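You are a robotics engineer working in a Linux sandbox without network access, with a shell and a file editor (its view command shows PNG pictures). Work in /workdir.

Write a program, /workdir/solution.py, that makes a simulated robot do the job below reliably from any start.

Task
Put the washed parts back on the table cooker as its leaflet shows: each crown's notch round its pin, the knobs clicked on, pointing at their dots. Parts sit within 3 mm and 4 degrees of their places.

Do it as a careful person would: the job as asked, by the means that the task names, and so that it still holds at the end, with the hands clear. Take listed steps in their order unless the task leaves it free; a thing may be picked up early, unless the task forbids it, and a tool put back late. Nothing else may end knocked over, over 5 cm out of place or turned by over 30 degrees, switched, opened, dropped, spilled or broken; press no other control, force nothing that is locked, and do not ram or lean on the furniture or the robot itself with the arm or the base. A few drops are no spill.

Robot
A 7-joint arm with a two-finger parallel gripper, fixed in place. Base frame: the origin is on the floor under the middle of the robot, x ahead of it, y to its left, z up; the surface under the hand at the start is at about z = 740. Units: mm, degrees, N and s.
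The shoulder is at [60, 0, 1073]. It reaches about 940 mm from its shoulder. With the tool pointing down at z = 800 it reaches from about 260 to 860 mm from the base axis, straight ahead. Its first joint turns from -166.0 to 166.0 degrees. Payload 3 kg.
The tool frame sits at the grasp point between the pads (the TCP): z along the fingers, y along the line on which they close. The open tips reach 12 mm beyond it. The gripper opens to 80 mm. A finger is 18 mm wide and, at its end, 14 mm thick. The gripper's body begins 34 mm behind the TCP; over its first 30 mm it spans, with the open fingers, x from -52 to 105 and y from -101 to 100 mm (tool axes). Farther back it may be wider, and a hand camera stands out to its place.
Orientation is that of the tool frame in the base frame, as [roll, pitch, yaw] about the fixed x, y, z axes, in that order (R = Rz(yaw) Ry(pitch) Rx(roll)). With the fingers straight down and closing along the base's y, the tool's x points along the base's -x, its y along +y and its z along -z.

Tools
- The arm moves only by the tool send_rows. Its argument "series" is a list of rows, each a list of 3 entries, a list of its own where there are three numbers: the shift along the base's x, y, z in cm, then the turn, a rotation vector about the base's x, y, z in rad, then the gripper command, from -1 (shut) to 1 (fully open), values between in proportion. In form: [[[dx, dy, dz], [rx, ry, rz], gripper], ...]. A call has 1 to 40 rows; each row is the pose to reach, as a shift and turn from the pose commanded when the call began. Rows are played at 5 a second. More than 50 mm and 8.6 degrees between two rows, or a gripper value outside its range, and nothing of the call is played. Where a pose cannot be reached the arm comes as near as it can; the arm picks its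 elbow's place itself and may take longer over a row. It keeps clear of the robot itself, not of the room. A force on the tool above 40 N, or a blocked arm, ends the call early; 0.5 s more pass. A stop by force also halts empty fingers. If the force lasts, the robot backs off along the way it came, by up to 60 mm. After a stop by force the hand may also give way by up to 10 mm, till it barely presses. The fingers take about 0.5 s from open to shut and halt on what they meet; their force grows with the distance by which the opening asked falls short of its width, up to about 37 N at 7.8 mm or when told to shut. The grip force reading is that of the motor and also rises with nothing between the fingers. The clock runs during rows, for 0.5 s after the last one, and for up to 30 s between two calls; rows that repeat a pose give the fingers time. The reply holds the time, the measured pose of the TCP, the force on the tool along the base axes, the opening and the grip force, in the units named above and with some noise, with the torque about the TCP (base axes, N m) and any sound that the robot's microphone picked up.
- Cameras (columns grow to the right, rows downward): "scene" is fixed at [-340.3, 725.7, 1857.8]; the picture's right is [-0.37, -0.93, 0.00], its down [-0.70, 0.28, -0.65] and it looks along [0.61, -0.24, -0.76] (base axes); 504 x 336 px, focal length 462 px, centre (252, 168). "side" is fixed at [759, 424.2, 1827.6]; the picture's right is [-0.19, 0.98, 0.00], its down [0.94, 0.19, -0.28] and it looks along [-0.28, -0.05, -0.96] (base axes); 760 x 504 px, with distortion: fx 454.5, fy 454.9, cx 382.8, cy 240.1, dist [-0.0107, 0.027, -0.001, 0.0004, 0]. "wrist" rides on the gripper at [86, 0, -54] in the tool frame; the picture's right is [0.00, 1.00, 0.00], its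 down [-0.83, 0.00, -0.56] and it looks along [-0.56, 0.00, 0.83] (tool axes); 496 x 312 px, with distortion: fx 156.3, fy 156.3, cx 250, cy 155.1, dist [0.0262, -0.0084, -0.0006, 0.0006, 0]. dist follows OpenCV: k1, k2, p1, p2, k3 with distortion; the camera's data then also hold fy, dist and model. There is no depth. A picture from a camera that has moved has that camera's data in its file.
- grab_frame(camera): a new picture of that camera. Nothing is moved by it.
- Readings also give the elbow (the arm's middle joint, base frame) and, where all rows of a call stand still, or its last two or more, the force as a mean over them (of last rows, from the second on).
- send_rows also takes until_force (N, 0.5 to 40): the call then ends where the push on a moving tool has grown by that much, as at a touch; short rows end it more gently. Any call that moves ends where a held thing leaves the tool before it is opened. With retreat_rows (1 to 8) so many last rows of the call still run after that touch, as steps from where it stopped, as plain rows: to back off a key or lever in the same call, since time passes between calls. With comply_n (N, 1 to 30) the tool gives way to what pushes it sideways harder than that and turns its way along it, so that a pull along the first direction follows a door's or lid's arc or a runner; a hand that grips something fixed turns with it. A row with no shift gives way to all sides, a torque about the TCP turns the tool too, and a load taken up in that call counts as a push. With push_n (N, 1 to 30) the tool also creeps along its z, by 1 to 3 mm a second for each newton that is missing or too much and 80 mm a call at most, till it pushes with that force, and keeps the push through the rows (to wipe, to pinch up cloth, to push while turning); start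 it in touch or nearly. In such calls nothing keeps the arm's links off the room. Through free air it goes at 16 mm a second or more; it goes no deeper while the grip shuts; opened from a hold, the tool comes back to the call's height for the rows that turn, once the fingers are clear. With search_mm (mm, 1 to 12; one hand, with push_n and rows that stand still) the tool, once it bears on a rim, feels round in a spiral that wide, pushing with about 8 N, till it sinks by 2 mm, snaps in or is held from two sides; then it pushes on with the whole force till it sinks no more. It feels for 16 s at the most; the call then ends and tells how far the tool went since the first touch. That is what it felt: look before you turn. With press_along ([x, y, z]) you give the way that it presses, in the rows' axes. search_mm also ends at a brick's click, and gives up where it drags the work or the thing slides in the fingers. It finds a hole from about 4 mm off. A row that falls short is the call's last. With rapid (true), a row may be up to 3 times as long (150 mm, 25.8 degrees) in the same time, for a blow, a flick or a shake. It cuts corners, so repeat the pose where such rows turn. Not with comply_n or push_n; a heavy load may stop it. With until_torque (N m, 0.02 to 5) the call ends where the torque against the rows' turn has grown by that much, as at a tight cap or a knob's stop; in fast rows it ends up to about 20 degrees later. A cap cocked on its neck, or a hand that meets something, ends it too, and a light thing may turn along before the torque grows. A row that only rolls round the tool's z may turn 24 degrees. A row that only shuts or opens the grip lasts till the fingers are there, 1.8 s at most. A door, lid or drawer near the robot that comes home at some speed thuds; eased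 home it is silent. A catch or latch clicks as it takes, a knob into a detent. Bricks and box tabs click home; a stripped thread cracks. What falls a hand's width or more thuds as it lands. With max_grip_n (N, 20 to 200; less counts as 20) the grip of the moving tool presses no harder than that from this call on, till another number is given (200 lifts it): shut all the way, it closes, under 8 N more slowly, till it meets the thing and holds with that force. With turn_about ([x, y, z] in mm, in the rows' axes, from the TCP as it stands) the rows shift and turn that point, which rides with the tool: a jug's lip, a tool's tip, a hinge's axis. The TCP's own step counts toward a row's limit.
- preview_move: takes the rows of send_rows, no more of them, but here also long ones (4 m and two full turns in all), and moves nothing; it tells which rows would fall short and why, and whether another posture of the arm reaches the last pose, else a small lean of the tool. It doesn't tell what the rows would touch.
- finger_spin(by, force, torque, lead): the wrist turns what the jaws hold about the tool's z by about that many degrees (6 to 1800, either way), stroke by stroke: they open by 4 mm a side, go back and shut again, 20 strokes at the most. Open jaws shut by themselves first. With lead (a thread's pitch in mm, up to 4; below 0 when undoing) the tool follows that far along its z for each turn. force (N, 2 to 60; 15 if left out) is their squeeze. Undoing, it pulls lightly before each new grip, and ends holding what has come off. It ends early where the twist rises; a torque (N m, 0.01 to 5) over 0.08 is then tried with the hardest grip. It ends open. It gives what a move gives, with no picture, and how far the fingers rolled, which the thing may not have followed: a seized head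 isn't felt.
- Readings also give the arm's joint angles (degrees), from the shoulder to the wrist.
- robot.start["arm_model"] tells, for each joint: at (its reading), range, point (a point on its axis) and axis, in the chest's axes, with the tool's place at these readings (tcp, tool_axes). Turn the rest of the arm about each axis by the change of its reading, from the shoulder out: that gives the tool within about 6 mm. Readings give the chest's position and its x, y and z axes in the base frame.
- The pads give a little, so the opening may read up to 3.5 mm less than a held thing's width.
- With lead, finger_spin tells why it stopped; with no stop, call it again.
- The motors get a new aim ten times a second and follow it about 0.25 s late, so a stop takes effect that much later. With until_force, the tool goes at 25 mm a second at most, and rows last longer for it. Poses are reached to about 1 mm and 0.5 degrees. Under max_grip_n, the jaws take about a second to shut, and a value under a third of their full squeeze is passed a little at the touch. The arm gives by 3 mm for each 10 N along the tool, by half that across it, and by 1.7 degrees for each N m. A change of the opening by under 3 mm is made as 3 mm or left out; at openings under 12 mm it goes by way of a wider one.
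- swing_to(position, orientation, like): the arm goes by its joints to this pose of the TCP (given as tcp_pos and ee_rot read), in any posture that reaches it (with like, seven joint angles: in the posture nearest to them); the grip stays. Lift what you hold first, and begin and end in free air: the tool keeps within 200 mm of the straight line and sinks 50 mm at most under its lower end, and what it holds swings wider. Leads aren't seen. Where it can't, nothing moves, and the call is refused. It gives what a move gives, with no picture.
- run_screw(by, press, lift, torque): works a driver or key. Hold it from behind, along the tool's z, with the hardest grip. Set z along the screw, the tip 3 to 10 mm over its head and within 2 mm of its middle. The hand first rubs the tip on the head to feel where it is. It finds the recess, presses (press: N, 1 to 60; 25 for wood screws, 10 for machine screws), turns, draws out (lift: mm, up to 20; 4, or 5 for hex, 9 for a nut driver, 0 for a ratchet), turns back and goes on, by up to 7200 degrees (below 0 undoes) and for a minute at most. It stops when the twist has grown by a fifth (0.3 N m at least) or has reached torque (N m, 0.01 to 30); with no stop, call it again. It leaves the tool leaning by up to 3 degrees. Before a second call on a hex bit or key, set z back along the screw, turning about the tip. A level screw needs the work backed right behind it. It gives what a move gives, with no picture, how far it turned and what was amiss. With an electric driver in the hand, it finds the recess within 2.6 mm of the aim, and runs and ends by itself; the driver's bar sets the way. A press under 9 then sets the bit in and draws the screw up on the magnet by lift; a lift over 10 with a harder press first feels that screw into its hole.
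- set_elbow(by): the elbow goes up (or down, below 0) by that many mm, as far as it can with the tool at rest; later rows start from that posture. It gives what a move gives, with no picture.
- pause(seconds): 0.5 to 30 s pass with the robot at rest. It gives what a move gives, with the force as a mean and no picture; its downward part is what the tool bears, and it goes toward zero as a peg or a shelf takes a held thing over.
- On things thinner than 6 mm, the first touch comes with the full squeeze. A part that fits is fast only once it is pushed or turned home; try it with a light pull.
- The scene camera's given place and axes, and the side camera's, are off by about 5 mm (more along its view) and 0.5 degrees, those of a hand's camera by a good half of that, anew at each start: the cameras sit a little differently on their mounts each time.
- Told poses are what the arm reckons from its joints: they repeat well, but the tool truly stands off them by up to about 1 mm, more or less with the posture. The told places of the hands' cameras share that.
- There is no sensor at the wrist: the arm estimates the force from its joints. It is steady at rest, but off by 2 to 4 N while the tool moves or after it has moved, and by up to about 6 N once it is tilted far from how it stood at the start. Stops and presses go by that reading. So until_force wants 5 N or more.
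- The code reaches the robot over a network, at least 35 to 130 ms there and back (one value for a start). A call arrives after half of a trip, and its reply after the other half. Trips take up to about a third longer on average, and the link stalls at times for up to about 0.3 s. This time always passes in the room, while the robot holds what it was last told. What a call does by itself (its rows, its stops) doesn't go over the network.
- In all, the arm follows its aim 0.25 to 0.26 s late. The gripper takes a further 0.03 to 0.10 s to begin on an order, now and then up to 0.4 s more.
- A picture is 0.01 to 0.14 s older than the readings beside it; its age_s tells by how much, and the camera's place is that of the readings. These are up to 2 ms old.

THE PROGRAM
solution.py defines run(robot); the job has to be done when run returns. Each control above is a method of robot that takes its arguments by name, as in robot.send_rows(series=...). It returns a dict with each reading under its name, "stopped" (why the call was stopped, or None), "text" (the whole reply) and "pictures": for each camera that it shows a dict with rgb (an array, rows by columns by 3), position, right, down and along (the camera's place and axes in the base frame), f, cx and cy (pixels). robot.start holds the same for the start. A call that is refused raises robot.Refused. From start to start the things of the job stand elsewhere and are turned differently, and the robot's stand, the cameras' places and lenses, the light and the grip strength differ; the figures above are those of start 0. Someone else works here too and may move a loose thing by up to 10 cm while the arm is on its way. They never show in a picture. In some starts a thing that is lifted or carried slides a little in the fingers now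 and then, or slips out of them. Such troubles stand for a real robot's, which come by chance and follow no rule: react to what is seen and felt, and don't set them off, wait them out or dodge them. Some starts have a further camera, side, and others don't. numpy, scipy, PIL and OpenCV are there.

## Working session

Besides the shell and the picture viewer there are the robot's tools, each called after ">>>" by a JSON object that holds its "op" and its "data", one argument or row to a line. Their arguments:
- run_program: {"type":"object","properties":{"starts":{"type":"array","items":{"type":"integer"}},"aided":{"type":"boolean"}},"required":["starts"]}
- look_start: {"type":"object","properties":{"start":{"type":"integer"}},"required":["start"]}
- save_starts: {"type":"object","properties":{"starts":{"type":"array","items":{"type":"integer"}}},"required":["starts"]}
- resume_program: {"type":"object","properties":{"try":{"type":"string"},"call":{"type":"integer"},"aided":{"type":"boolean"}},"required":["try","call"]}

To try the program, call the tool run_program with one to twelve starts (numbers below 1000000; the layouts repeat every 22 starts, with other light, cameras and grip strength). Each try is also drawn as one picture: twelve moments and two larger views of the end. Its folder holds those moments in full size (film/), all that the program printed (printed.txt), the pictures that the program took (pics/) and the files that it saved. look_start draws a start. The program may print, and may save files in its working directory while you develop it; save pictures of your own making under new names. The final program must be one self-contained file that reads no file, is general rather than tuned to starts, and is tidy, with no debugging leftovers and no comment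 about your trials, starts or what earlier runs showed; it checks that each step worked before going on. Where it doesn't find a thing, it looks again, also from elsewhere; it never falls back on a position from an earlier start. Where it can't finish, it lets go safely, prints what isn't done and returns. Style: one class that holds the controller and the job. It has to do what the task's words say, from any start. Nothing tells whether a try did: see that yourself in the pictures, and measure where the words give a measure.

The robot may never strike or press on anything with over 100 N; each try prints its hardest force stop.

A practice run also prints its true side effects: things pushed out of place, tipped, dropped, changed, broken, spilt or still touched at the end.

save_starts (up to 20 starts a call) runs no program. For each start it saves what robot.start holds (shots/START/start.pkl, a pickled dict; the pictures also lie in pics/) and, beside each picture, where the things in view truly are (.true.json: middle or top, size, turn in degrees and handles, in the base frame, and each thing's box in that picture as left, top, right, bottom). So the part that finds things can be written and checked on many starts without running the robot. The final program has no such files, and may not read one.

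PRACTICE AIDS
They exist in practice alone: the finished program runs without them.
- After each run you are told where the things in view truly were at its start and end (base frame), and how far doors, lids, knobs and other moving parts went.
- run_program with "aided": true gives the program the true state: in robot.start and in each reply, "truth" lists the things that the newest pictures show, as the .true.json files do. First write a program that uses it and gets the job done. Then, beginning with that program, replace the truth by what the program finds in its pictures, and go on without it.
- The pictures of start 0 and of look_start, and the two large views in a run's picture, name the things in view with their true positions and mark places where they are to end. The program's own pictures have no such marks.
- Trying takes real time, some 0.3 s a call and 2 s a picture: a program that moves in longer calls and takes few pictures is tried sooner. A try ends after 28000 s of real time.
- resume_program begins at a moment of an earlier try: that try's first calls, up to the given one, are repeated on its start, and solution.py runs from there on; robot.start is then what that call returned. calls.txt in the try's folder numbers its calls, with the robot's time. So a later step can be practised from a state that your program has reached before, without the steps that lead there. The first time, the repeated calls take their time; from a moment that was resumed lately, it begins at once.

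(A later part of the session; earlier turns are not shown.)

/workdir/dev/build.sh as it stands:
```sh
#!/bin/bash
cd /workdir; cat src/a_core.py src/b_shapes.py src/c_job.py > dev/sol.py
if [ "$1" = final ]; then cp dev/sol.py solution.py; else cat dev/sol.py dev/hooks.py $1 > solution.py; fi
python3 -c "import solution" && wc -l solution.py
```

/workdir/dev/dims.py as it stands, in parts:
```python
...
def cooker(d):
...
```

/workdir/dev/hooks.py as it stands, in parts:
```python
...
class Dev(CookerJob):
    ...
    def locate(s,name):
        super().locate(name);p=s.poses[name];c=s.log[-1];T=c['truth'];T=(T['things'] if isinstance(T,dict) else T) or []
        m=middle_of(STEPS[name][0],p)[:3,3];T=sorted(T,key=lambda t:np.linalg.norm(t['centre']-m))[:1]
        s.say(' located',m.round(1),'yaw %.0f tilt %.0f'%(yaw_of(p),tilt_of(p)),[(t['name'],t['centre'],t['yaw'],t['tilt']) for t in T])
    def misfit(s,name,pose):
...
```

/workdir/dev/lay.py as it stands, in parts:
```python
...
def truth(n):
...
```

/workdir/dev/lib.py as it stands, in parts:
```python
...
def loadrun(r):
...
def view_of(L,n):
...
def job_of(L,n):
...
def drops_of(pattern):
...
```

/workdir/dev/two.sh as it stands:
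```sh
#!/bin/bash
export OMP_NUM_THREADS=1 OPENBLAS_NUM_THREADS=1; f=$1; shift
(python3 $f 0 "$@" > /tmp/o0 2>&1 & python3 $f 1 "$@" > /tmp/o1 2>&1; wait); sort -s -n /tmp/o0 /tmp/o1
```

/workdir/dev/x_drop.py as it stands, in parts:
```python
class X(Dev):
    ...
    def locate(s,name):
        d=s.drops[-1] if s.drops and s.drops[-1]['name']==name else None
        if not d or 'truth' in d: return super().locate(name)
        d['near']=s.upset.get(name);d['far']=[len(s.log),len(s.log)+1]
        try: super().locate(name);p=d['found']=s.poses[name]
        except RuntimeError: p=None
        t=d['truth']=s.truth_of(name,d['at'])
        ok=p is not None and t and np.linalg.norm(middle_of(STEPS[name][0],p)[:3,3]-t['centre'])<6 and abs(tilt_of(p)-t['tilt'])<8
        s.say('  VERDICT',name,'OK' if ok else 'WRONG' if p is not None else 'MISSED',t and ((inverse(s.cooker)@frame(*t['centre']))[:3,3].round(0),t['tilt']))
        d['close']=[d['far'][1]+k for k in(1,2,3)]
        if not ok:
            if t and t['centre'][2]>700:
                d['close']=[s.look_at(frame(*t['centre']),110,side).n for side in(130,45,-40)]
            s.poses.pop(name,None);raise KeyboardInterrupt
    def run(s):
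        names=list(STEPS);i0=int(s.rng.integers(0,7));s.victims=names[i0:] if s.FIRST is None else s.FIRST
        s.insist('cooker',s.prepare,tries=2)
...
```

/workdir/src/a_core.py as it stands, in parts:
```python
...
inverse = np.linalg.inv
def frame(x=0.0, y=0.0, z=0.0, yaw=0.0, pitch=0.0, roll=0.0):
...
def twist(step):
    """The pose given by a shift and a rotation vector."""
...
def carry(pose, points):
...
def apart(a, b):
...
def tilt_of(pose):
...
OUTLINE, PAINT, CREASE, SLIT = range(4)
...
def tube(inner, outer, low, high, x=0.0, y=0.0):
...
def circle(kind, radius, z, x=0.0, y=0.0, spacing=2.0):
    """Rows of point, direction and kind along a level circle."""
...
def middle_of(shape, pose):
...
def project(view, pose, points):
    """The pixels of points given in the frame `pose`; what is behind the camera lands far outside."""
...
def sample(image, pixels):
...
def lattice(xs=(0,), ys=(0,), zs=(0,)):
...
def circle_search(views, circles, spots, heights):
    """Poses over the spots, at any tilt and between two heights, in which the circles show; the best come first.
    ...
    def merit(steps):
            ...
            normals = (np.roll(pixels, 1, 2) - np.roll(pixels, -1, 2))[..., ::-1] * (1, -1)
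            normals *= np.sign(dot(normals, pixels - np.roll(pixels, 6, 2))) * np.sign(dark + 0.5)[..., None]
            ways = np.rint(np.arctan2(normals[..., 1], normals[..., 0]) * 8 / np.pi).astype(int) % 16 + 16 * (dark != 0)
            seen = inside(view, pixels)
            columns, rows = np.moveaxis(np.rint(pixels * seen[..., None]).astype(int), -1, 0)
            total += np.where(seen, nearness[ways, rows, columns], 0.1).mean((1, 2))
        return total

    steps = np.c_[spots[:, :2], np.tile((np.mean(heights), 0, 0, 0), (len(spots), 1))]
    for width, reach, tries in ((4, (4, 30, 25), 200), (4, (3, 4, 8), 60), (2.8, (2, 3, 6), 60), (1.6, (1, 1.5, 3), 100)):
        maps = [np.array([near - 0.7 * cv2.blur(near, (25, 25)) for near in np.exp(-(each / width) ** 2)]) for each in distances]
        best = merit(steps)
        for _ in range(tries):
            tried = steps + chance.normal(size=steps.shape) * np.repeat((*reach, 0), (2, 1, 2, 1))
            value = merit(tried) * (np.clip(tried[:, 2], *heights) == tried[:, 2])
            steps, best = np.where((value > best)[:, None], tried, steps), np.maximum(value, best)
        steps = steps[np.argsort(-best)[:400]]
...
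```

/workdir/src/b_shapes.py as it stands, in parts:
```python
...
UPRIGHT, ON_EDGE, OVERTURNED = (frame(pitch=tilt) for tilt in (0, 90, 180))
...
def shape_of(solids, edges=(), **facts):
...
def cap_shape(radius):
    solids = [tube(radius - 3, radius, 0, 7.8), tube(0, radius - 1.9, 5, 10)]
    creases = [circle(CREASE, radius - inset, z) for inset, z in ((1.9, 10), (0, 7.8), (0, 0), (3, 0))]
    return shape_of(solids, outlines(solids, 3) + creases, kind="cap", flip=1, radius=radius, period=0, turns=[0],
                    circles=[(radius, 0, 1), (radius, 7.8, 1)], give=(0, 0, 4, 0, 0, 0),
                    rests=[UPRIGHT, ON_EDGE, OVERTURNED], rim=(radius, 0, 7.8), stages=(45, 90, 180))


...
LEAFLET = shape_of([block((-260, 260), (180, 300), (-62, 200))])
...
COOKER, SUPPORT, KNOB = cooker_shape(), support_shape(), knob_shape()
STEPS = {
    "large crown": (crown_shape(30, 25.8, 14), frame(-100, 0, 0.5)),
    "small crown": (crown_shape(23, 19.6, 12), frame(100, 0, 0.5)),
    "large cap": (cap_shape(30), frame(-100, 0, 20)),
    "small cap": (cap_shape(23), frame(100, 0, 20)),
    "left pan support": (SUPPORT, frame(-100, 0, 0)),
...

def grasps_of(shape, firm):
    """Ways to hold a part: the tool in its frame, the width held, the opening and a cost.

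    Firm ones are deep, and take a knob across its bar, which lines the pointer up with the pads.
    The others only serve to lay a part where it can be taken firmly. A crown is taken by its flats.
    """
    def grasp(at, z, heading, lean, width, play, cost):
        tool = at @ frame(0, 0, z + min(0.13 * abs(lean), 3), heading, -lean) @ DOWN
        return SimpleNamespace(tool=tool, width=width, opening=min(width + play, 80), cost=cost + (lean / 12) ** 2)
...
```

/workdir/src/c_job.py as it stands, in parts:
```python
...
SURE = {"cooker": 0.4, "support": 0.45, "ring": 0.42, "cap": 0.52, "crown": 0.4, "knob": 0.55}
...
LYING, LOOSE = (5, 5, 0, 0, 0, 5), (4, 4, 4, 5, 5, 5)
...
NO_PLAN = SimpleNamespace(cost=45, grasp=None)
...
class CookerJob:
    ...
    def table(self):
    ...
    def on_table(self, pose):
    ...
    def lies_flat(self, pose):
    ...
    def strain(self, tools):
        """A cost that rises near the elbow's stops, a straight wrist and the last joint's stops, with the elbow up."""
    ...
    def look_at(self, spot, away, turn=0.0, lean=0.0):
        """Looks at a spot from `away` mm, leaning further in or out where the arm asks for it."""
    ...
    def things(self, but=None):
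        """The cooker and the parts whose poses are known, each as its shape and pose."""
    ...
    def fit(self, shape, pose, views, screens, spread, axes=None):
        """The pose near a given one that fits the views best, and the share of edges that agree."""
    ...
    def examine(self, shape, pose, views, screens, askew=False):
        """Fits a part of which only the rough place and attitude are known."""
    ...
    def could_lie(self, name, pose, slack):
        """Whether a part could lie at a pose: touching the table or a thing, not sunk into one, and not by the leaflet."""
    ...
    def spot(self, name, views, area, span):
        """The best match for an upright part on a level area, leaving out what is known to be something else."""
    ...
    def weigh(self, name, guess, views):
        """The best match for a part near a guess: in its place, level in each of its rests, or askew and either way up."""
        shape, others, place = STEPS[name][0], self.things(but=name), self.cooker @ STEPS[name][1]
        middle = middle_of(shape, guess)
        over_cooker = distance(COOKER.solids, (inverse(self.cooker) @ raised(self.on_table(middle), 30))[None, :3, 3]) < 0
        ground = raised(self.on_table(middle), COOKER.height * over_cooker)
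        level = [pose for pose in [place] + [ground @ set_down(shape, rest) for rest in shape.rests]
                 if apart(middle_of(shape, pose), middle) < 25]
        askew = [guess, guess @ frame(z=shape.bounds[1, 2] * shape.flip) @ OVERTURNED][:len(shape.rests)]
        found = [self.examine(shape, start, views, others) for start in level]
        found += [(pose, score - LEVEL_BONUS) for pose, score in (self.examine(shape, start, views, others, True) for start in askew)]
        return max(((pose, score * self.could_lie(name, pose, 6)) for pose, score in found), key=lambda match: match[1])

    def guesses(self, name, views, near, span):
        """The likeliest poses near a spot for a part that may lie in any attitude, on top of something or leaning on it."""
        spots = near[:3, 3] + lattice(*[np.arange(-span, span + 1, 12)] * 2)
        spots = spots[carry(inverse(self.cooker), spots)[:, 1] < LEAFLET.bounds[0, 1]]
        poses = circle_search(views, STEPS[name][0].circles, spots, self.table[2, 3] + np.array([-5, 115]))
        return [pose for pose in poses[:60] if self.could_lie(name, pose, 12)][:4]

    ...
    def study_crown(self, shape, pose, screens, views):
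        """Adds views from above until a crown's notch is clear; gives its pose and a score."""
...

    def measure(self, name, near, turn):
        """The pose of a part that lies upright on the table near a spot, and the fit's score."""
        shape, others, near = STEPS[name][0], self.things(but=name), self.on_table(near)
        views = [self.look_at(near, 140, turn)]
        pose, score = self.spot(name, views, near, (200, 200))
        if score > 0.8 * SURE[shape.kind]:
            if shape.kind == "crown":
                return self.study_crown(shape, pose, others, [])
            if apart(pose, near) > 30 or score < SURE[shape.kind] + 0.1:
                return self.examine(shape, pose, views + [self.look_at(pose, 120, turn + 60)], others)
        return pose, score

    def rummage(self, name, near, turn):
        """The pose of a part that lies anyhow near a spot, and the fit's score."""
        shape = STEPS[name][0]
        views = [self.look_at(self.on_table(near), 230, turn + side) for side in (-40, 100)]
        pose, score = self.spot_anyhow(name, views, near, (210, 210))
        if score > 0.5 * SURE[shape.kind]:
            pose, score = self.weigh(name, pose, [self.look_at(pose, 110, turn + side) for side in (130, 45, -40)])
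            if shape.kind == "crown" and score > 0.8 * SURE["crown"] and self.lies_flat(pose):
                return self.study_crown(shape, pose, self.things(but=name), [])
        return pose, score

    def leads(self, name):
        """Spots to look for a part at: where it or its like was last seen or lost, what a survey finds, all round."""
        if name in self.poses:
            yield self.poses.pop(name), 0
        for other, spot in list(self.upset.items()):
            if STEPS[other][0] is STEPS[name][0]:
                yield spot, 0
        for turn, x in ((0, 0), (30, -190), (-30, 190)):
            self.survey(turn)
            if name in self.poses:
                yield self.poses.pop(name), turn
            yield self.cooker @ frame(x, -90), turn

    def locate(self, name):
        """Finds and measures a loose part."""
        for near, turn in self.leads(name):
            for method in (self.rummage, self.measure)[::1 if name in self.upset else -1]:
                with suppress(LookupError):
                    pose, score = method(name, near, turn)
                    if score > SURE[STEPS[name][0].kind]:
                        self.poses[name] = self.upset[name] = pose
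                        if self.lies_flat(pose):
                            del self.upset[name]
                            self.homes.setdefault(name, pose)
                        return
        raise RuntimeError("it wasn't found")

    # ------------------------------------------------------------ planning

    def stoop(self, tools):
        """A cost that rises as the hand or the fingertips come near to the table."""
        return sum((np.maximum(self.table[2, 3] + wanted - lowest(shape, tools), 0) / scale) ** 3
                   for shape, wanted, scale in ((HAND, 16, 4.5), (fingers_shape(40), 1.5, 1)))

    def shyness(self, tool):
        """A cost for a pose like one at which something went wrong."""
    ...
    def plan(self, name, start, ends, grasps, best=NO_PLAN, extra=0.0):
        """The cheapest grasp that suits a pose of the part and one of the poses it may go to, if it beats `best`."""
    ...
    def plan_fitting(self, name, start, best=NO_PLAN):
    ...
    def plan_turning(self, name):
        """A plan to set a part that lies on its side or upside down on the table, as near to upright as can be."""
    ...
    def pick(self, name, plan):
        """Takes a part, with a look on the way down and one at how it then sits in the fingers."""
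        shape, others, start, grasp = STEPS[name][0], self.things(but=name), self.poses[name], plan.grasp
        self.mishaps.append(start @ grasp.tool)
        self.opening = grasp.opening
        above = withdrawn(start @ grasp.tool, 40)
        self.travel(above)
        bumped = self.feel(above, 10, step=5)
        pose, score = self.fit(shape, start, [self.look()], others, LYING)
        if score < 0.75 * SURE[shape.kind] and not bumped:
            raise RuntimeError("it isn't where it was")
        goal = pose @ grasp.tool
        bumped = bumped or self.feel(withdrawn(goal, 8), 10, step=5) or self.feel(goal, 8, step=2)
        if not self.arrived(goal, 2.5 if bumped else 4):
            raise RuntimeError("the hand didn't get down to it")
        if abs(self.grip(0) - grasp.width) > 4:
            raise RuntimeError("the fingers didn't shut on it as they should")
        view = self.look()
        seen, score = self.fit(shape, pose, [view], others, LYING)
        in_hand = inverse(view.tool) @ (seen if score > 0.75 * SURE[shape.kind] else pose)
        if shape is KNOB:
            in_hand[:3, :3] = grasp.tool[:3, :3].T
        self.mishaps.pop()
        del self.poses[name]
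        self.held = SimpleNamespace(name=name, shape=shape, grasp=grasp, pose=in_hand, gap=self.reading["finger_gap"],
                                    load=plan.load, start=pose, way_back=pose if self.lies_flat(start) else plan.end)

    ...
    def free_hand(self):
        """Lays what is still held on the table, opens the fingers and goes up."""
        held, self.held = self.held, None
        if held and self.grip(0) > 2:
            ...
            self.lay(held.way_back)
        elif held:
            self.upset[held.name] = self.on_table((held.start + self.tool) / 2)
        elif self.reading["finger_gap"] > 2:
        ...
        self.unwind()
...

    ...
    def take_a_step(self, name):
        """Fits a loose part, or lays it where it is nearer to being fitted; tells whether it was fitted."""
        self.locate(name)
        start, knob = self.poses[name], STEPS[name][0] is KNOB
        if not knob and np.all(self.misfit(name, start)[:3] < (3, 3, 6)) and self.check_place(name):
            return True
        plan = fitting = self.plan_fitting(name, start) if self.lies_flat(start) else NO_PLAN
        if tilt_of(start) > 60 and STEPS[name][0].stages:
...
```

```bash
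cd /workdir; python3 - <<'E'
s=open('/workdir/src/a_core.py').read()
i=s.index("    steps = np.c_[spots[:, :2], np.tile(")
s=s[:i]+'''    def drawn():
        places = chance.uniform((-6, -6, heights[0]), (6, 6, heights[1]), spots.shape) + spots * (1, 1, 0)
        return np.c_[places, chance.normal(size=spots.shape) * (28, 28, 0)]

    def nudged():
        return steps + chance.normal(size=steps.shape) * width * (0.8, 0.8, 1, 2, 2, 0)

    steps = drawn()
    for width, propose, tries in ((4, drawn, 240), (4, nudged, 60), (2.8, nudged, 60), (1.6, nudged, 100)):
        maps = [np.array([near - 0.7 * cv2.blur(near, (25, 25)) for near in np.exp(-(each / width) ** 2)]) for each in distances]
        best = merit(steps)
        for _ in range(tries):
            tried = propose()
            value = merit(tried)
            steps, best = np.where((value > best)[:, None], tried, steps), np.maximum(value, best)
        steps = steps[np.argsort(-best)[:400]]
    return [twist(step) for k, step in enumerate(steps) if np.all(np.linalg.norm(steps[:k, :3] - step[:3], axis=1) > 12)]
'''
open('/workdir/src/a_core.py','w').write(s)
E
dev/build.sh; cat > /tmp/b.py <<'E'
exec(open('/workdir/dev/lib.py').read())
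D=drops_of('026_*')
for k,d in enumerate(D):
    if k%2!=int(sys.argv[1]): continue
    J=job_of(d.L,d.far[0]);sh=STEPS[d.name][0];vs=[view_of(d.L,n) for n in d.far];t=time.time()
    spots = d.near[:3, 3] + lattice(*[np.arange(-216, 217, 12)] * 2)
    spots = spots[carry(inverse(J.cooker), spots)[:, 1] < LEAFLET.bounds[0, 1]]
    P = circle_search(vs, sh.circles, spots, J.table[2, 3] + np.array([-5, 115]))[:60]
    err=lambda p:np.linalg.norm(middle_of(sh,p)[:3,3]-d.truth['centre'])
    ok=[J.could_lie(d.name,p,12) for p in P]
    print(k,d.name,'tilt',d.truth['tilt'],[(i,int(sum(ok[:i])),bool(ok[i]),round(err(p)),round(tilt_of(p))) for i,p in enumerate(P) if err(p)<15],flush=True)
E
dev/two.sh /tmp/b.py
```

```text
1400 solution.py
0 right pan support tilt 31 [(0, 0, True, 3, 31)]
1 coffee pot ring tilt 0 [(2, 0, True, 2, 4), (43, 18, False, 11, 40)]
2 left knob tilt 24 [(0, 0, True, 3, 13)]
3 right knob tilt 0 [(0, 0, True, 2, 21)]
4 large crown tilt 0 [(0, 0, True, 4, 6), (14, 4, True, 8, 125), (25, 11, True, 8, 38)]
5 small crown tilt 2 [(0, 0, True, 2, 8)]
6 large cap tilt 12 [(0, 0, True, 5, 32)]
7 small cap tilt 10 [(0, 0, True, 3, 17)]
8 left pan support tilt 0 [(0, 0, True, 2, 7)]
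9 right pan support tilt 0 [(0, 0, False, 13, 5)]
10 coffee pot ring tilt 0 [(2, 1, True, 1, 1)]
11 left knob tilt 125 [(1, 1, True, 6, 23)]
12 right knob tilt 38 [(47, 18, True, 15, 37)]
13 large cap tilt 8 [(0, 0, True, 4, 20)]
14 small cap tilt 180 [(0, 0, True, 2, 6)]
15 left pan support tilt 35 [(0, 0, True, 2, 36)]
16 large cap tilt 0 [(0, 0, True, 2, 7)]
17 small cap tilt 0 [(16, 4, True, 9, 97)]
18 left pan support tilt 4 [(2, 0, True, 2, 5)]
19 right pan support tilt 4 [(0, 0, True, 1, 6)]
20 coffee pot ring tilt 0 [(0, 0, True, 1, 2)]
21 right knob tilt 0 [(1, 1, True, 8, 32)]
22 left pan support tilt 37 [(0, 0, True, 1, 37)]
```

```bash
cd /workdir; cat > /tmp/c.py <<'E'
exec(open('/workdir/dev/lib.py').read())
D=drops_of('026_*')
S=[]
for k in (14,6,7,16,17,13):
    d=D[k];J=job_of(d.L,d.far[0]);sh=STEPS[d.name][0];vs=[view_of(d.L,n) for n in d.close]
    g=d.found if 'found' in vars(d) else J.examine(sh,J.cooker@STEPS[d.name][1],vs,J.things(but=d.name),True)[0]
    S.append((k,J,sh,g,vs))
for r,ns,name in (('024_start19',(31,32,33),'large cap'),('023_start1',(32,33,34),'large cap')):
    L=loadrun('runs/'+r);J=job_of(L,ns[0]);S.append((r,J,STEPS[name][0],L['log'][ns[2]+1]['poses'][name],[view_of(L,n) for n in ns]))
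for k,J,sh,g,vs in S:
    o=g@frame(z=10)@OVERTURNED;print(k,end=': ')
    for inset,z in ((2.5,5),(3,5),(3.5,5),(4,5),(3,4),(3,6)):
        h=shape_of([tube(sh.radius-inset+.4,sh.radius,0,7.8),tube(0,sh.radius-1.9,z+.4,10)],[circle(PAINT,sh.radius-inset,z)])
        p,s=J.fit(h,o,vs,[],np.zeros(6));print('%.2f'%s,end=' ')
    # radial grey profile on the far side
    prof=0
    for v in vs:
        eye=(inverse(g)@v.camera)[:3,3];a=np.arctan2(-eye[1],-eye[0])+np.radians(np.arange(-50,51,5));rr=sh.radius-np.arange(0,14,1.)[:,None]
        prof=prof+np.median(np.log(sample(v.grey,project(v,g,np.dstack([rr*np.cos(a),rr*np.sin(a),10+0*rr*a])))),1)/len(vs)
    print(prof-prof[-1])
E
python3 /tmp/c.py
```

```text
14: 0.01 0.03 0.08 0.17 0.01 0.08 [ 0.56  0.37  0.15 -0.09 -0.37 -0.57 -0.59 -0.41 -0.26 -0.16 -0.11 -0.06 -0.03  0.  ]
6: 0.04 0.05 0.04 0.02 0.05 0.05 [0.53 0.45 0.28 0.1  0.03 0.02 0.02 0.01 0.01 0.01 0.01 0.01 0.01 0.  ]
7: 0.11 0.12 0.10 0.06 0.12 0.12 [ 0.71  0.56  0.33  0.14  0.03  0.    0.    0.   -0.   -0.    0.    0.   -0.    0.  ]
16: 0.20 0.22 0.17 0.08 0.25 0.20 [ 0.72  0.64  0.42  0.19  0.04  0.01  0.02  0.02  0.02  0.01  0.01  0.   -0.    0.  ]
17: 0.22 0.18 0.10 0.03 0.22 0.15 [ 0.43  0.37  0.23  0.12  0.06  0.06  0.05  0.05  0.04  0.03  0.02  0.   -0.    0.  ]
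13: 0.10 0.09 0.07 0.05 0.11 0.08 [ 0.47  0.39  0.27  0.16  0.05  0.02  0.01  0.01 -0.    0.    0.01  0.   -0.    0.  ]
024_start19: 0.18 0.22 0.22 0.16 0.26 0.20 [0.48 0.37 0.23 0.12 0.05 0.03 0.02 0.02 0.02 0.01 0.01 0.01 0.   0.  ]
023_start1: 0.02 0.05 0.10 0.11 0.07 0.05 [0.38 0.3  0.21 0.12 0.06 0.03 0.02 0.01 0.01 0.01 0.01 0.   0.   0.  ]
```

```bash
cd /workdir; python3 - <<'E'
s=open('/workdir/src/c_job.py').read()
def rep(a,b):
    global s
    assert s.count(a)==1,(s.count(a),a)
    s=s.replace(a,b)
i=s.index("    def measure(");j=s.index("    def leads(")
s=s[:i]+'''    def measure(self, name, near, turn):
        """The pose of a part that lies upright on the table near a spot, the fit's score and the views."""
        shape, near = STEPS[name][0], self.on_table(near)
        views = [self.look_at(near, 140, turn)]
        pose, score = self.spot(name, views, near, (200, 200))
        doubtful = score > 0.8 * SURE[shape.kind] and (apart(pose, near) > 30 or score < SURE[shape.kind] + 0.1)
        if doubtful and shape.kind != "crown":
            views.append(self.look_at(pose, 120, turn + 60))
            pose, score = self.examine(shape, pose, views, self.things(but=name))
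        return pose, score, views

    def rummage(self, name, near, turn):
        """The pose of a part that lies anyhow near a spot, the fit's score and the views."""
        sure, sides = SURE[STEPS[name][0].kind], (-75, 45, 165)
        views = [self.look_at(self.on_table(near), 230, turn + side) for side in sides]
        likely, found = [], [(None, 0, views)]
        for guess in [near] * int(tilt_of(near) > 60) + self.guesses(name, views, near):
            if all(score < sure + 0.15 and apart(pose, guess) > 15 for pose, score in likely):
                likely.append(self.weigh(name, guess, views))
        for guess, score in sorted(likely, key=lambda match: -match[1])[:3]:
            if score > 0.55 * sure and all(match[1] < sure for match in found):
                views, sides = [self.look_at(guess, 110, turn + side) for side in sides[::-1]], sides[::-1]
                found.append((*self.weigh(name, guess, views), views))
        return max(found, key=lambda match: match[1])

'''+s[j:]
i=s.index("    def locate(");j=s.index("    # ------------------------------------------------------------ planning")
s=s[:i]+'''    def locate(self, name):
        """Finds and measures a loose part."""
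        shape = STEPS[name][0]
        for near, turn in self.leads(name):
            for method, share in ((self.rummage, 0.85), (self.measure, 1))[::1 if name in self.upset else -1]:
                with suppress(LookupError):
                    pose, score, views = method(name, near, turn)
                    if shape.kind == "crown" and score > 0.8 * SURE["crown"] and tilt_of(pose) < 0.5:
                        pose, score = self.study_crown(shape, pose, self.things(but=name), [])
                    if score > share * SURE[shape.kind]:
                        return side_of(shape, pose, views) if shape.kind == "cap" else pose
        raise RuntimeError("it wasn't found")

'''+s[j:]
rep('''        self.locate(name)
        start, knob = self.poses[name], STEPS[name][0] is KNOB
''','''        start = self.poses[name] = self.upset[name] = self.locate(name)
        if self.lies_flat(start):
            self.homes.setdefault(name, self.upset.pop(name))
        knob = STEPS[name][0] is KNOB
''')
rep("self.plan_fitting(name, start) if self.lies_flat(start) else NO_PLAN","self.plan_fitting(name, start) if tilt_of(start) < 0.5 else NO_PLAN")
rep("way_back=pose if self.lies_flat(start) else plan.end","way_back=pose if tilt_of(start) < 0.5 else plan.end")
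rep('''    def guesses(self, name, views, near, span):''','''    def guesses(self, name, views, near):''')
rep("lattice(*[np.arange(-span, span + 1, 12)] * 2)","lattice(*[range(-204, 205, 12)] * 2)")
rep("if self.could_lie(name, pose, 12)][:4]","if self.could_lie(name, pose, 16)][:5]")
rep('''            self.upset[held.name] = self.on_table((held.start + self.tool) / 2)''',
'''            back = (held.start - self.tool)[:2, 3]
            self.upset[held.name] = frame(*back * min(60 / np.linalg.norm(back), 1)) @ self.on_table(self.tool)''')
rep('''        askew = [guess, guess @ frame(z=shape.bounds[1, 2] * shape.flip) @ OVERTURNED][:len(shape.rests)]
''','''        askew = [guess, flipped(shape, guess)][:1 + (shape.kind in ("crown", "ring", "knob"))]
''')
open('/workdir/src/c_job.py','w').write(s)
s=open('/workdir/src/b_shapes.py').read()
import re
s=re.sub(r' flip=[0-9.]+,','',s)
rep('''((1.9, 10), (0, 7.8), (0, 0), (3, 0))]''','''((1.9, 10), (0, 7.8), (0, 0))]''')
rep('''                    rests=[UPRIGHT, ON_EDGE, OVERTURNED], rim=(radius, 0, 7.8)''','''                    rests=[UPRIGHT, ON_EDGE], rim=(radius, 0, 7.8)''')
rep('''def grasps_of(''','''def flipped(shape, pose):
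    """A pose turned over such that the widest stretch of the part stays where it is."""
    widest = max((solid for solid in shape.solids if solid.round), key=lambda solid: solid.outer)
    return pose @ frame(z=widest.low + widest.high) @ OVERTURNED


def side_of(shape, pose, views):
    """A cap's pose with the right side up: the hollow side shows its shaded inner wall across from the camera."""
    pose, shades = flipped(shape, pose) if tilt_of(pose) > 120 else pose, []
    for view in views if tilt_of(pose) < 60 else ():
        x, y, _ = (inverse(pose) @ view.camera)[:3, 3]
        angles, radii = np.arctan2(-y, -x) + np.radians(range(-50, 51, 5)), shape.radius - np.array([[5.5], [12]])
        points = np.dstack(np.broadcast_arrays(radii * np.cos(angles), radii * np.sin(angles), 10))
        wall, floor = sample(view.grey, project(view, pose, points)) + 5
        shades.append(np.median(wall / floor))
    return pose @ frame(z=10) @ OVERTURNED if shades and np.median(shades) < 0.83 else pose


def grasps_of(''')
open('/workdir/src/b_shapes.py','w').write(s)
h=open('dev/hooks.py').read()
h=h.replace("super().locate(name);p=s.poses[name];c=","p=super().locate(name);c=")
h=h.replace("""t['yaw'],t['tilt']) for t in T])""","""t['yaw'],t['tilt']) for t in T]);return p""")
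open('dev/hooks.py','w').write(h)
h=open('dev/x_drop.py').read()
h=h.replace("try: super().locate(name);p=d['found']=s.poses[name]","try: p=d['found']=super().locate(name)")
h=h.replace("d['far']=[len(s.log),len(s.log)+1]","d['far']=[len(s.log)+k for k in(0,1,2)]").replace("[d['far'][1]+k for k in(1,2,3)]","[d['far'][2]+k for k in(1,2,3)]").replace("(130,45,-40)","(165,45,-75)")
h=h.replace("raise KeyboardInterrupt\n","raise KeyboardInterrupt\n        return p\n")
open('dev/x_drop.py','w').write(h)
E
dev/build.sh; cat > /tmp/c.py <<'E'
exec(open('/workdir/dev/lib.py').read())
D=drops_of('026_*')
for k in (11,10,6,12):
    d=D[k];J=job_of(d.L,d.far[0]);sh=STEPS[d.name][0];vs=[view_of(d.L,n) for n in d.far]
    print(k,list(J.poses),J.seated)
    for g in J.guesses(d.name,vs,d.near)[:4]:
        p,s=J.weigh(d.name,g,vs);print('  ',(inverse(J.cooker)@middle_of(sh,p))[:3,3],'%.0f %.2f'%(tilt_of(p),s))
# turning plans
for k,fix in ((14,lambda sh,p,vs:side_of(sh,p,vs)),(11,lambda sh,p,vs:p)):
    d=D[k];J=job_of(d.L,d.far[0]);sh=STEPS[d.name][0];vs=[view_of(d.L,n) for n in d.close]
    p,s=J.weigh(d.name,frame(*d.truth['centre']),vs);p=fix(sh,p,vs);J.poses[d.name]=p;print(k,p[:3,3],tilt_of(p),s,J.fit(sh,p,vs,[],LYING)[1])
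    t=time.time();pl=J.plan_turning(d.name);print(' cost',pl.cost,time.time()-t)
    if pl.grasp:
        for T in (p@pl.grasp.tool,pl.end@pl.grasp.tool): print('  ',T[:3,3],'along',T[:3,2],'close',T[:3,1],'strain',J.strain(T),'stoop',J.stoop(T))
        print('  tilt',tilt_of(pl.end),pl.grasp.cost)
E
python3 /tmp/c.py
```

```text
1422 solution.py
11 ['right knob'] ['large crown', 'small crown', 'large cap', 'small cap', 'left pan support', 'right pan support', 'coffee pot ring']
   [ -27.7  -267.41  -50.51] 125 0.66
   [ 187.51 -207.16  -43.57] 18 0.70
   [-105.7  -147.31  -50.35] 0 0.00
   [ 178.88 -208.11  -35.41] 19 0.62
10 ['left knob', 'right knob'] ['large crown', 'small crown', 'large cap', 'small cap', 'left pan support', 'right pan support']
   [99.84 -0.25 44.  ] 0 0.76
   [202.73 145.88 -22.06] 46 0.34
   [186.36 137.64 -56.  ] 0 0.10
   [101.46 108.38 -26.91] 46 0.41
6 ['left pan support', 'right pan support', 'coffee pot ring', 'small cap', 'left knob', 'right knob'] ['large crown', 'small crown']
   [-95.66  -6.21  29.31] 22 0.40
   [ 0.28 98.21 -2.3 ] 47 0.52
   [-148.18 -217.46  -32.03] 90 0.30
   [14.19 97.4  -1.52] 47 0.58
12 [] ['large crown', 'small crown', 'large cap', 'small cap', 'left pan support', 'right pan support', 'coffee pot ring']
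   [ -27.89 -267.04  -49.35] 125 0.58
   [ -27.83 -267.38  -50.51] 125 0.62
   [  49.24 -123.06   11.65] 180 0.45
   [ -17.65 -263.69  -44.65] 95 0.23
14 [261.56 375.61 750.32] 180.0 0.6100731208622356 0.6073918076991695
 cost 35.043147224405395 6.432660341262817
   [260.81 375.17 756.39] along [ 0.08  0.04 -1.  ] close [ 0.5  -0.87  0.  ] strain 2.7185446698862585 stoop 0.0
   [142.67 444.14 756.39] along [ 0.08 -0.02 -1.  ] close [-0.25 -0.97  0.  ] strain 0.0 stoop 0.0
  tilt 179.99996047664249 4.5
11 [352.42 312.9  758.87] 125.00000101959941 0.7587305706207851 0.758253605871144
 cost 6.507358032403317 3.472867488861084
   [347.38 317.43 767.49] along [ 0.57 -0.51 -0.64] close [-0.67 -0.74 -0.  ] strain 0.0 stoop 0.13183542144549779
   [452.36 232.76 761.53] along [-0.13  0.48 -0.87] close [-0.97 -0.26 -0.  ] strain 0.021027755645047382 stoop 0.6340193903136739
  tilt 45.000026041355305 5.5
```

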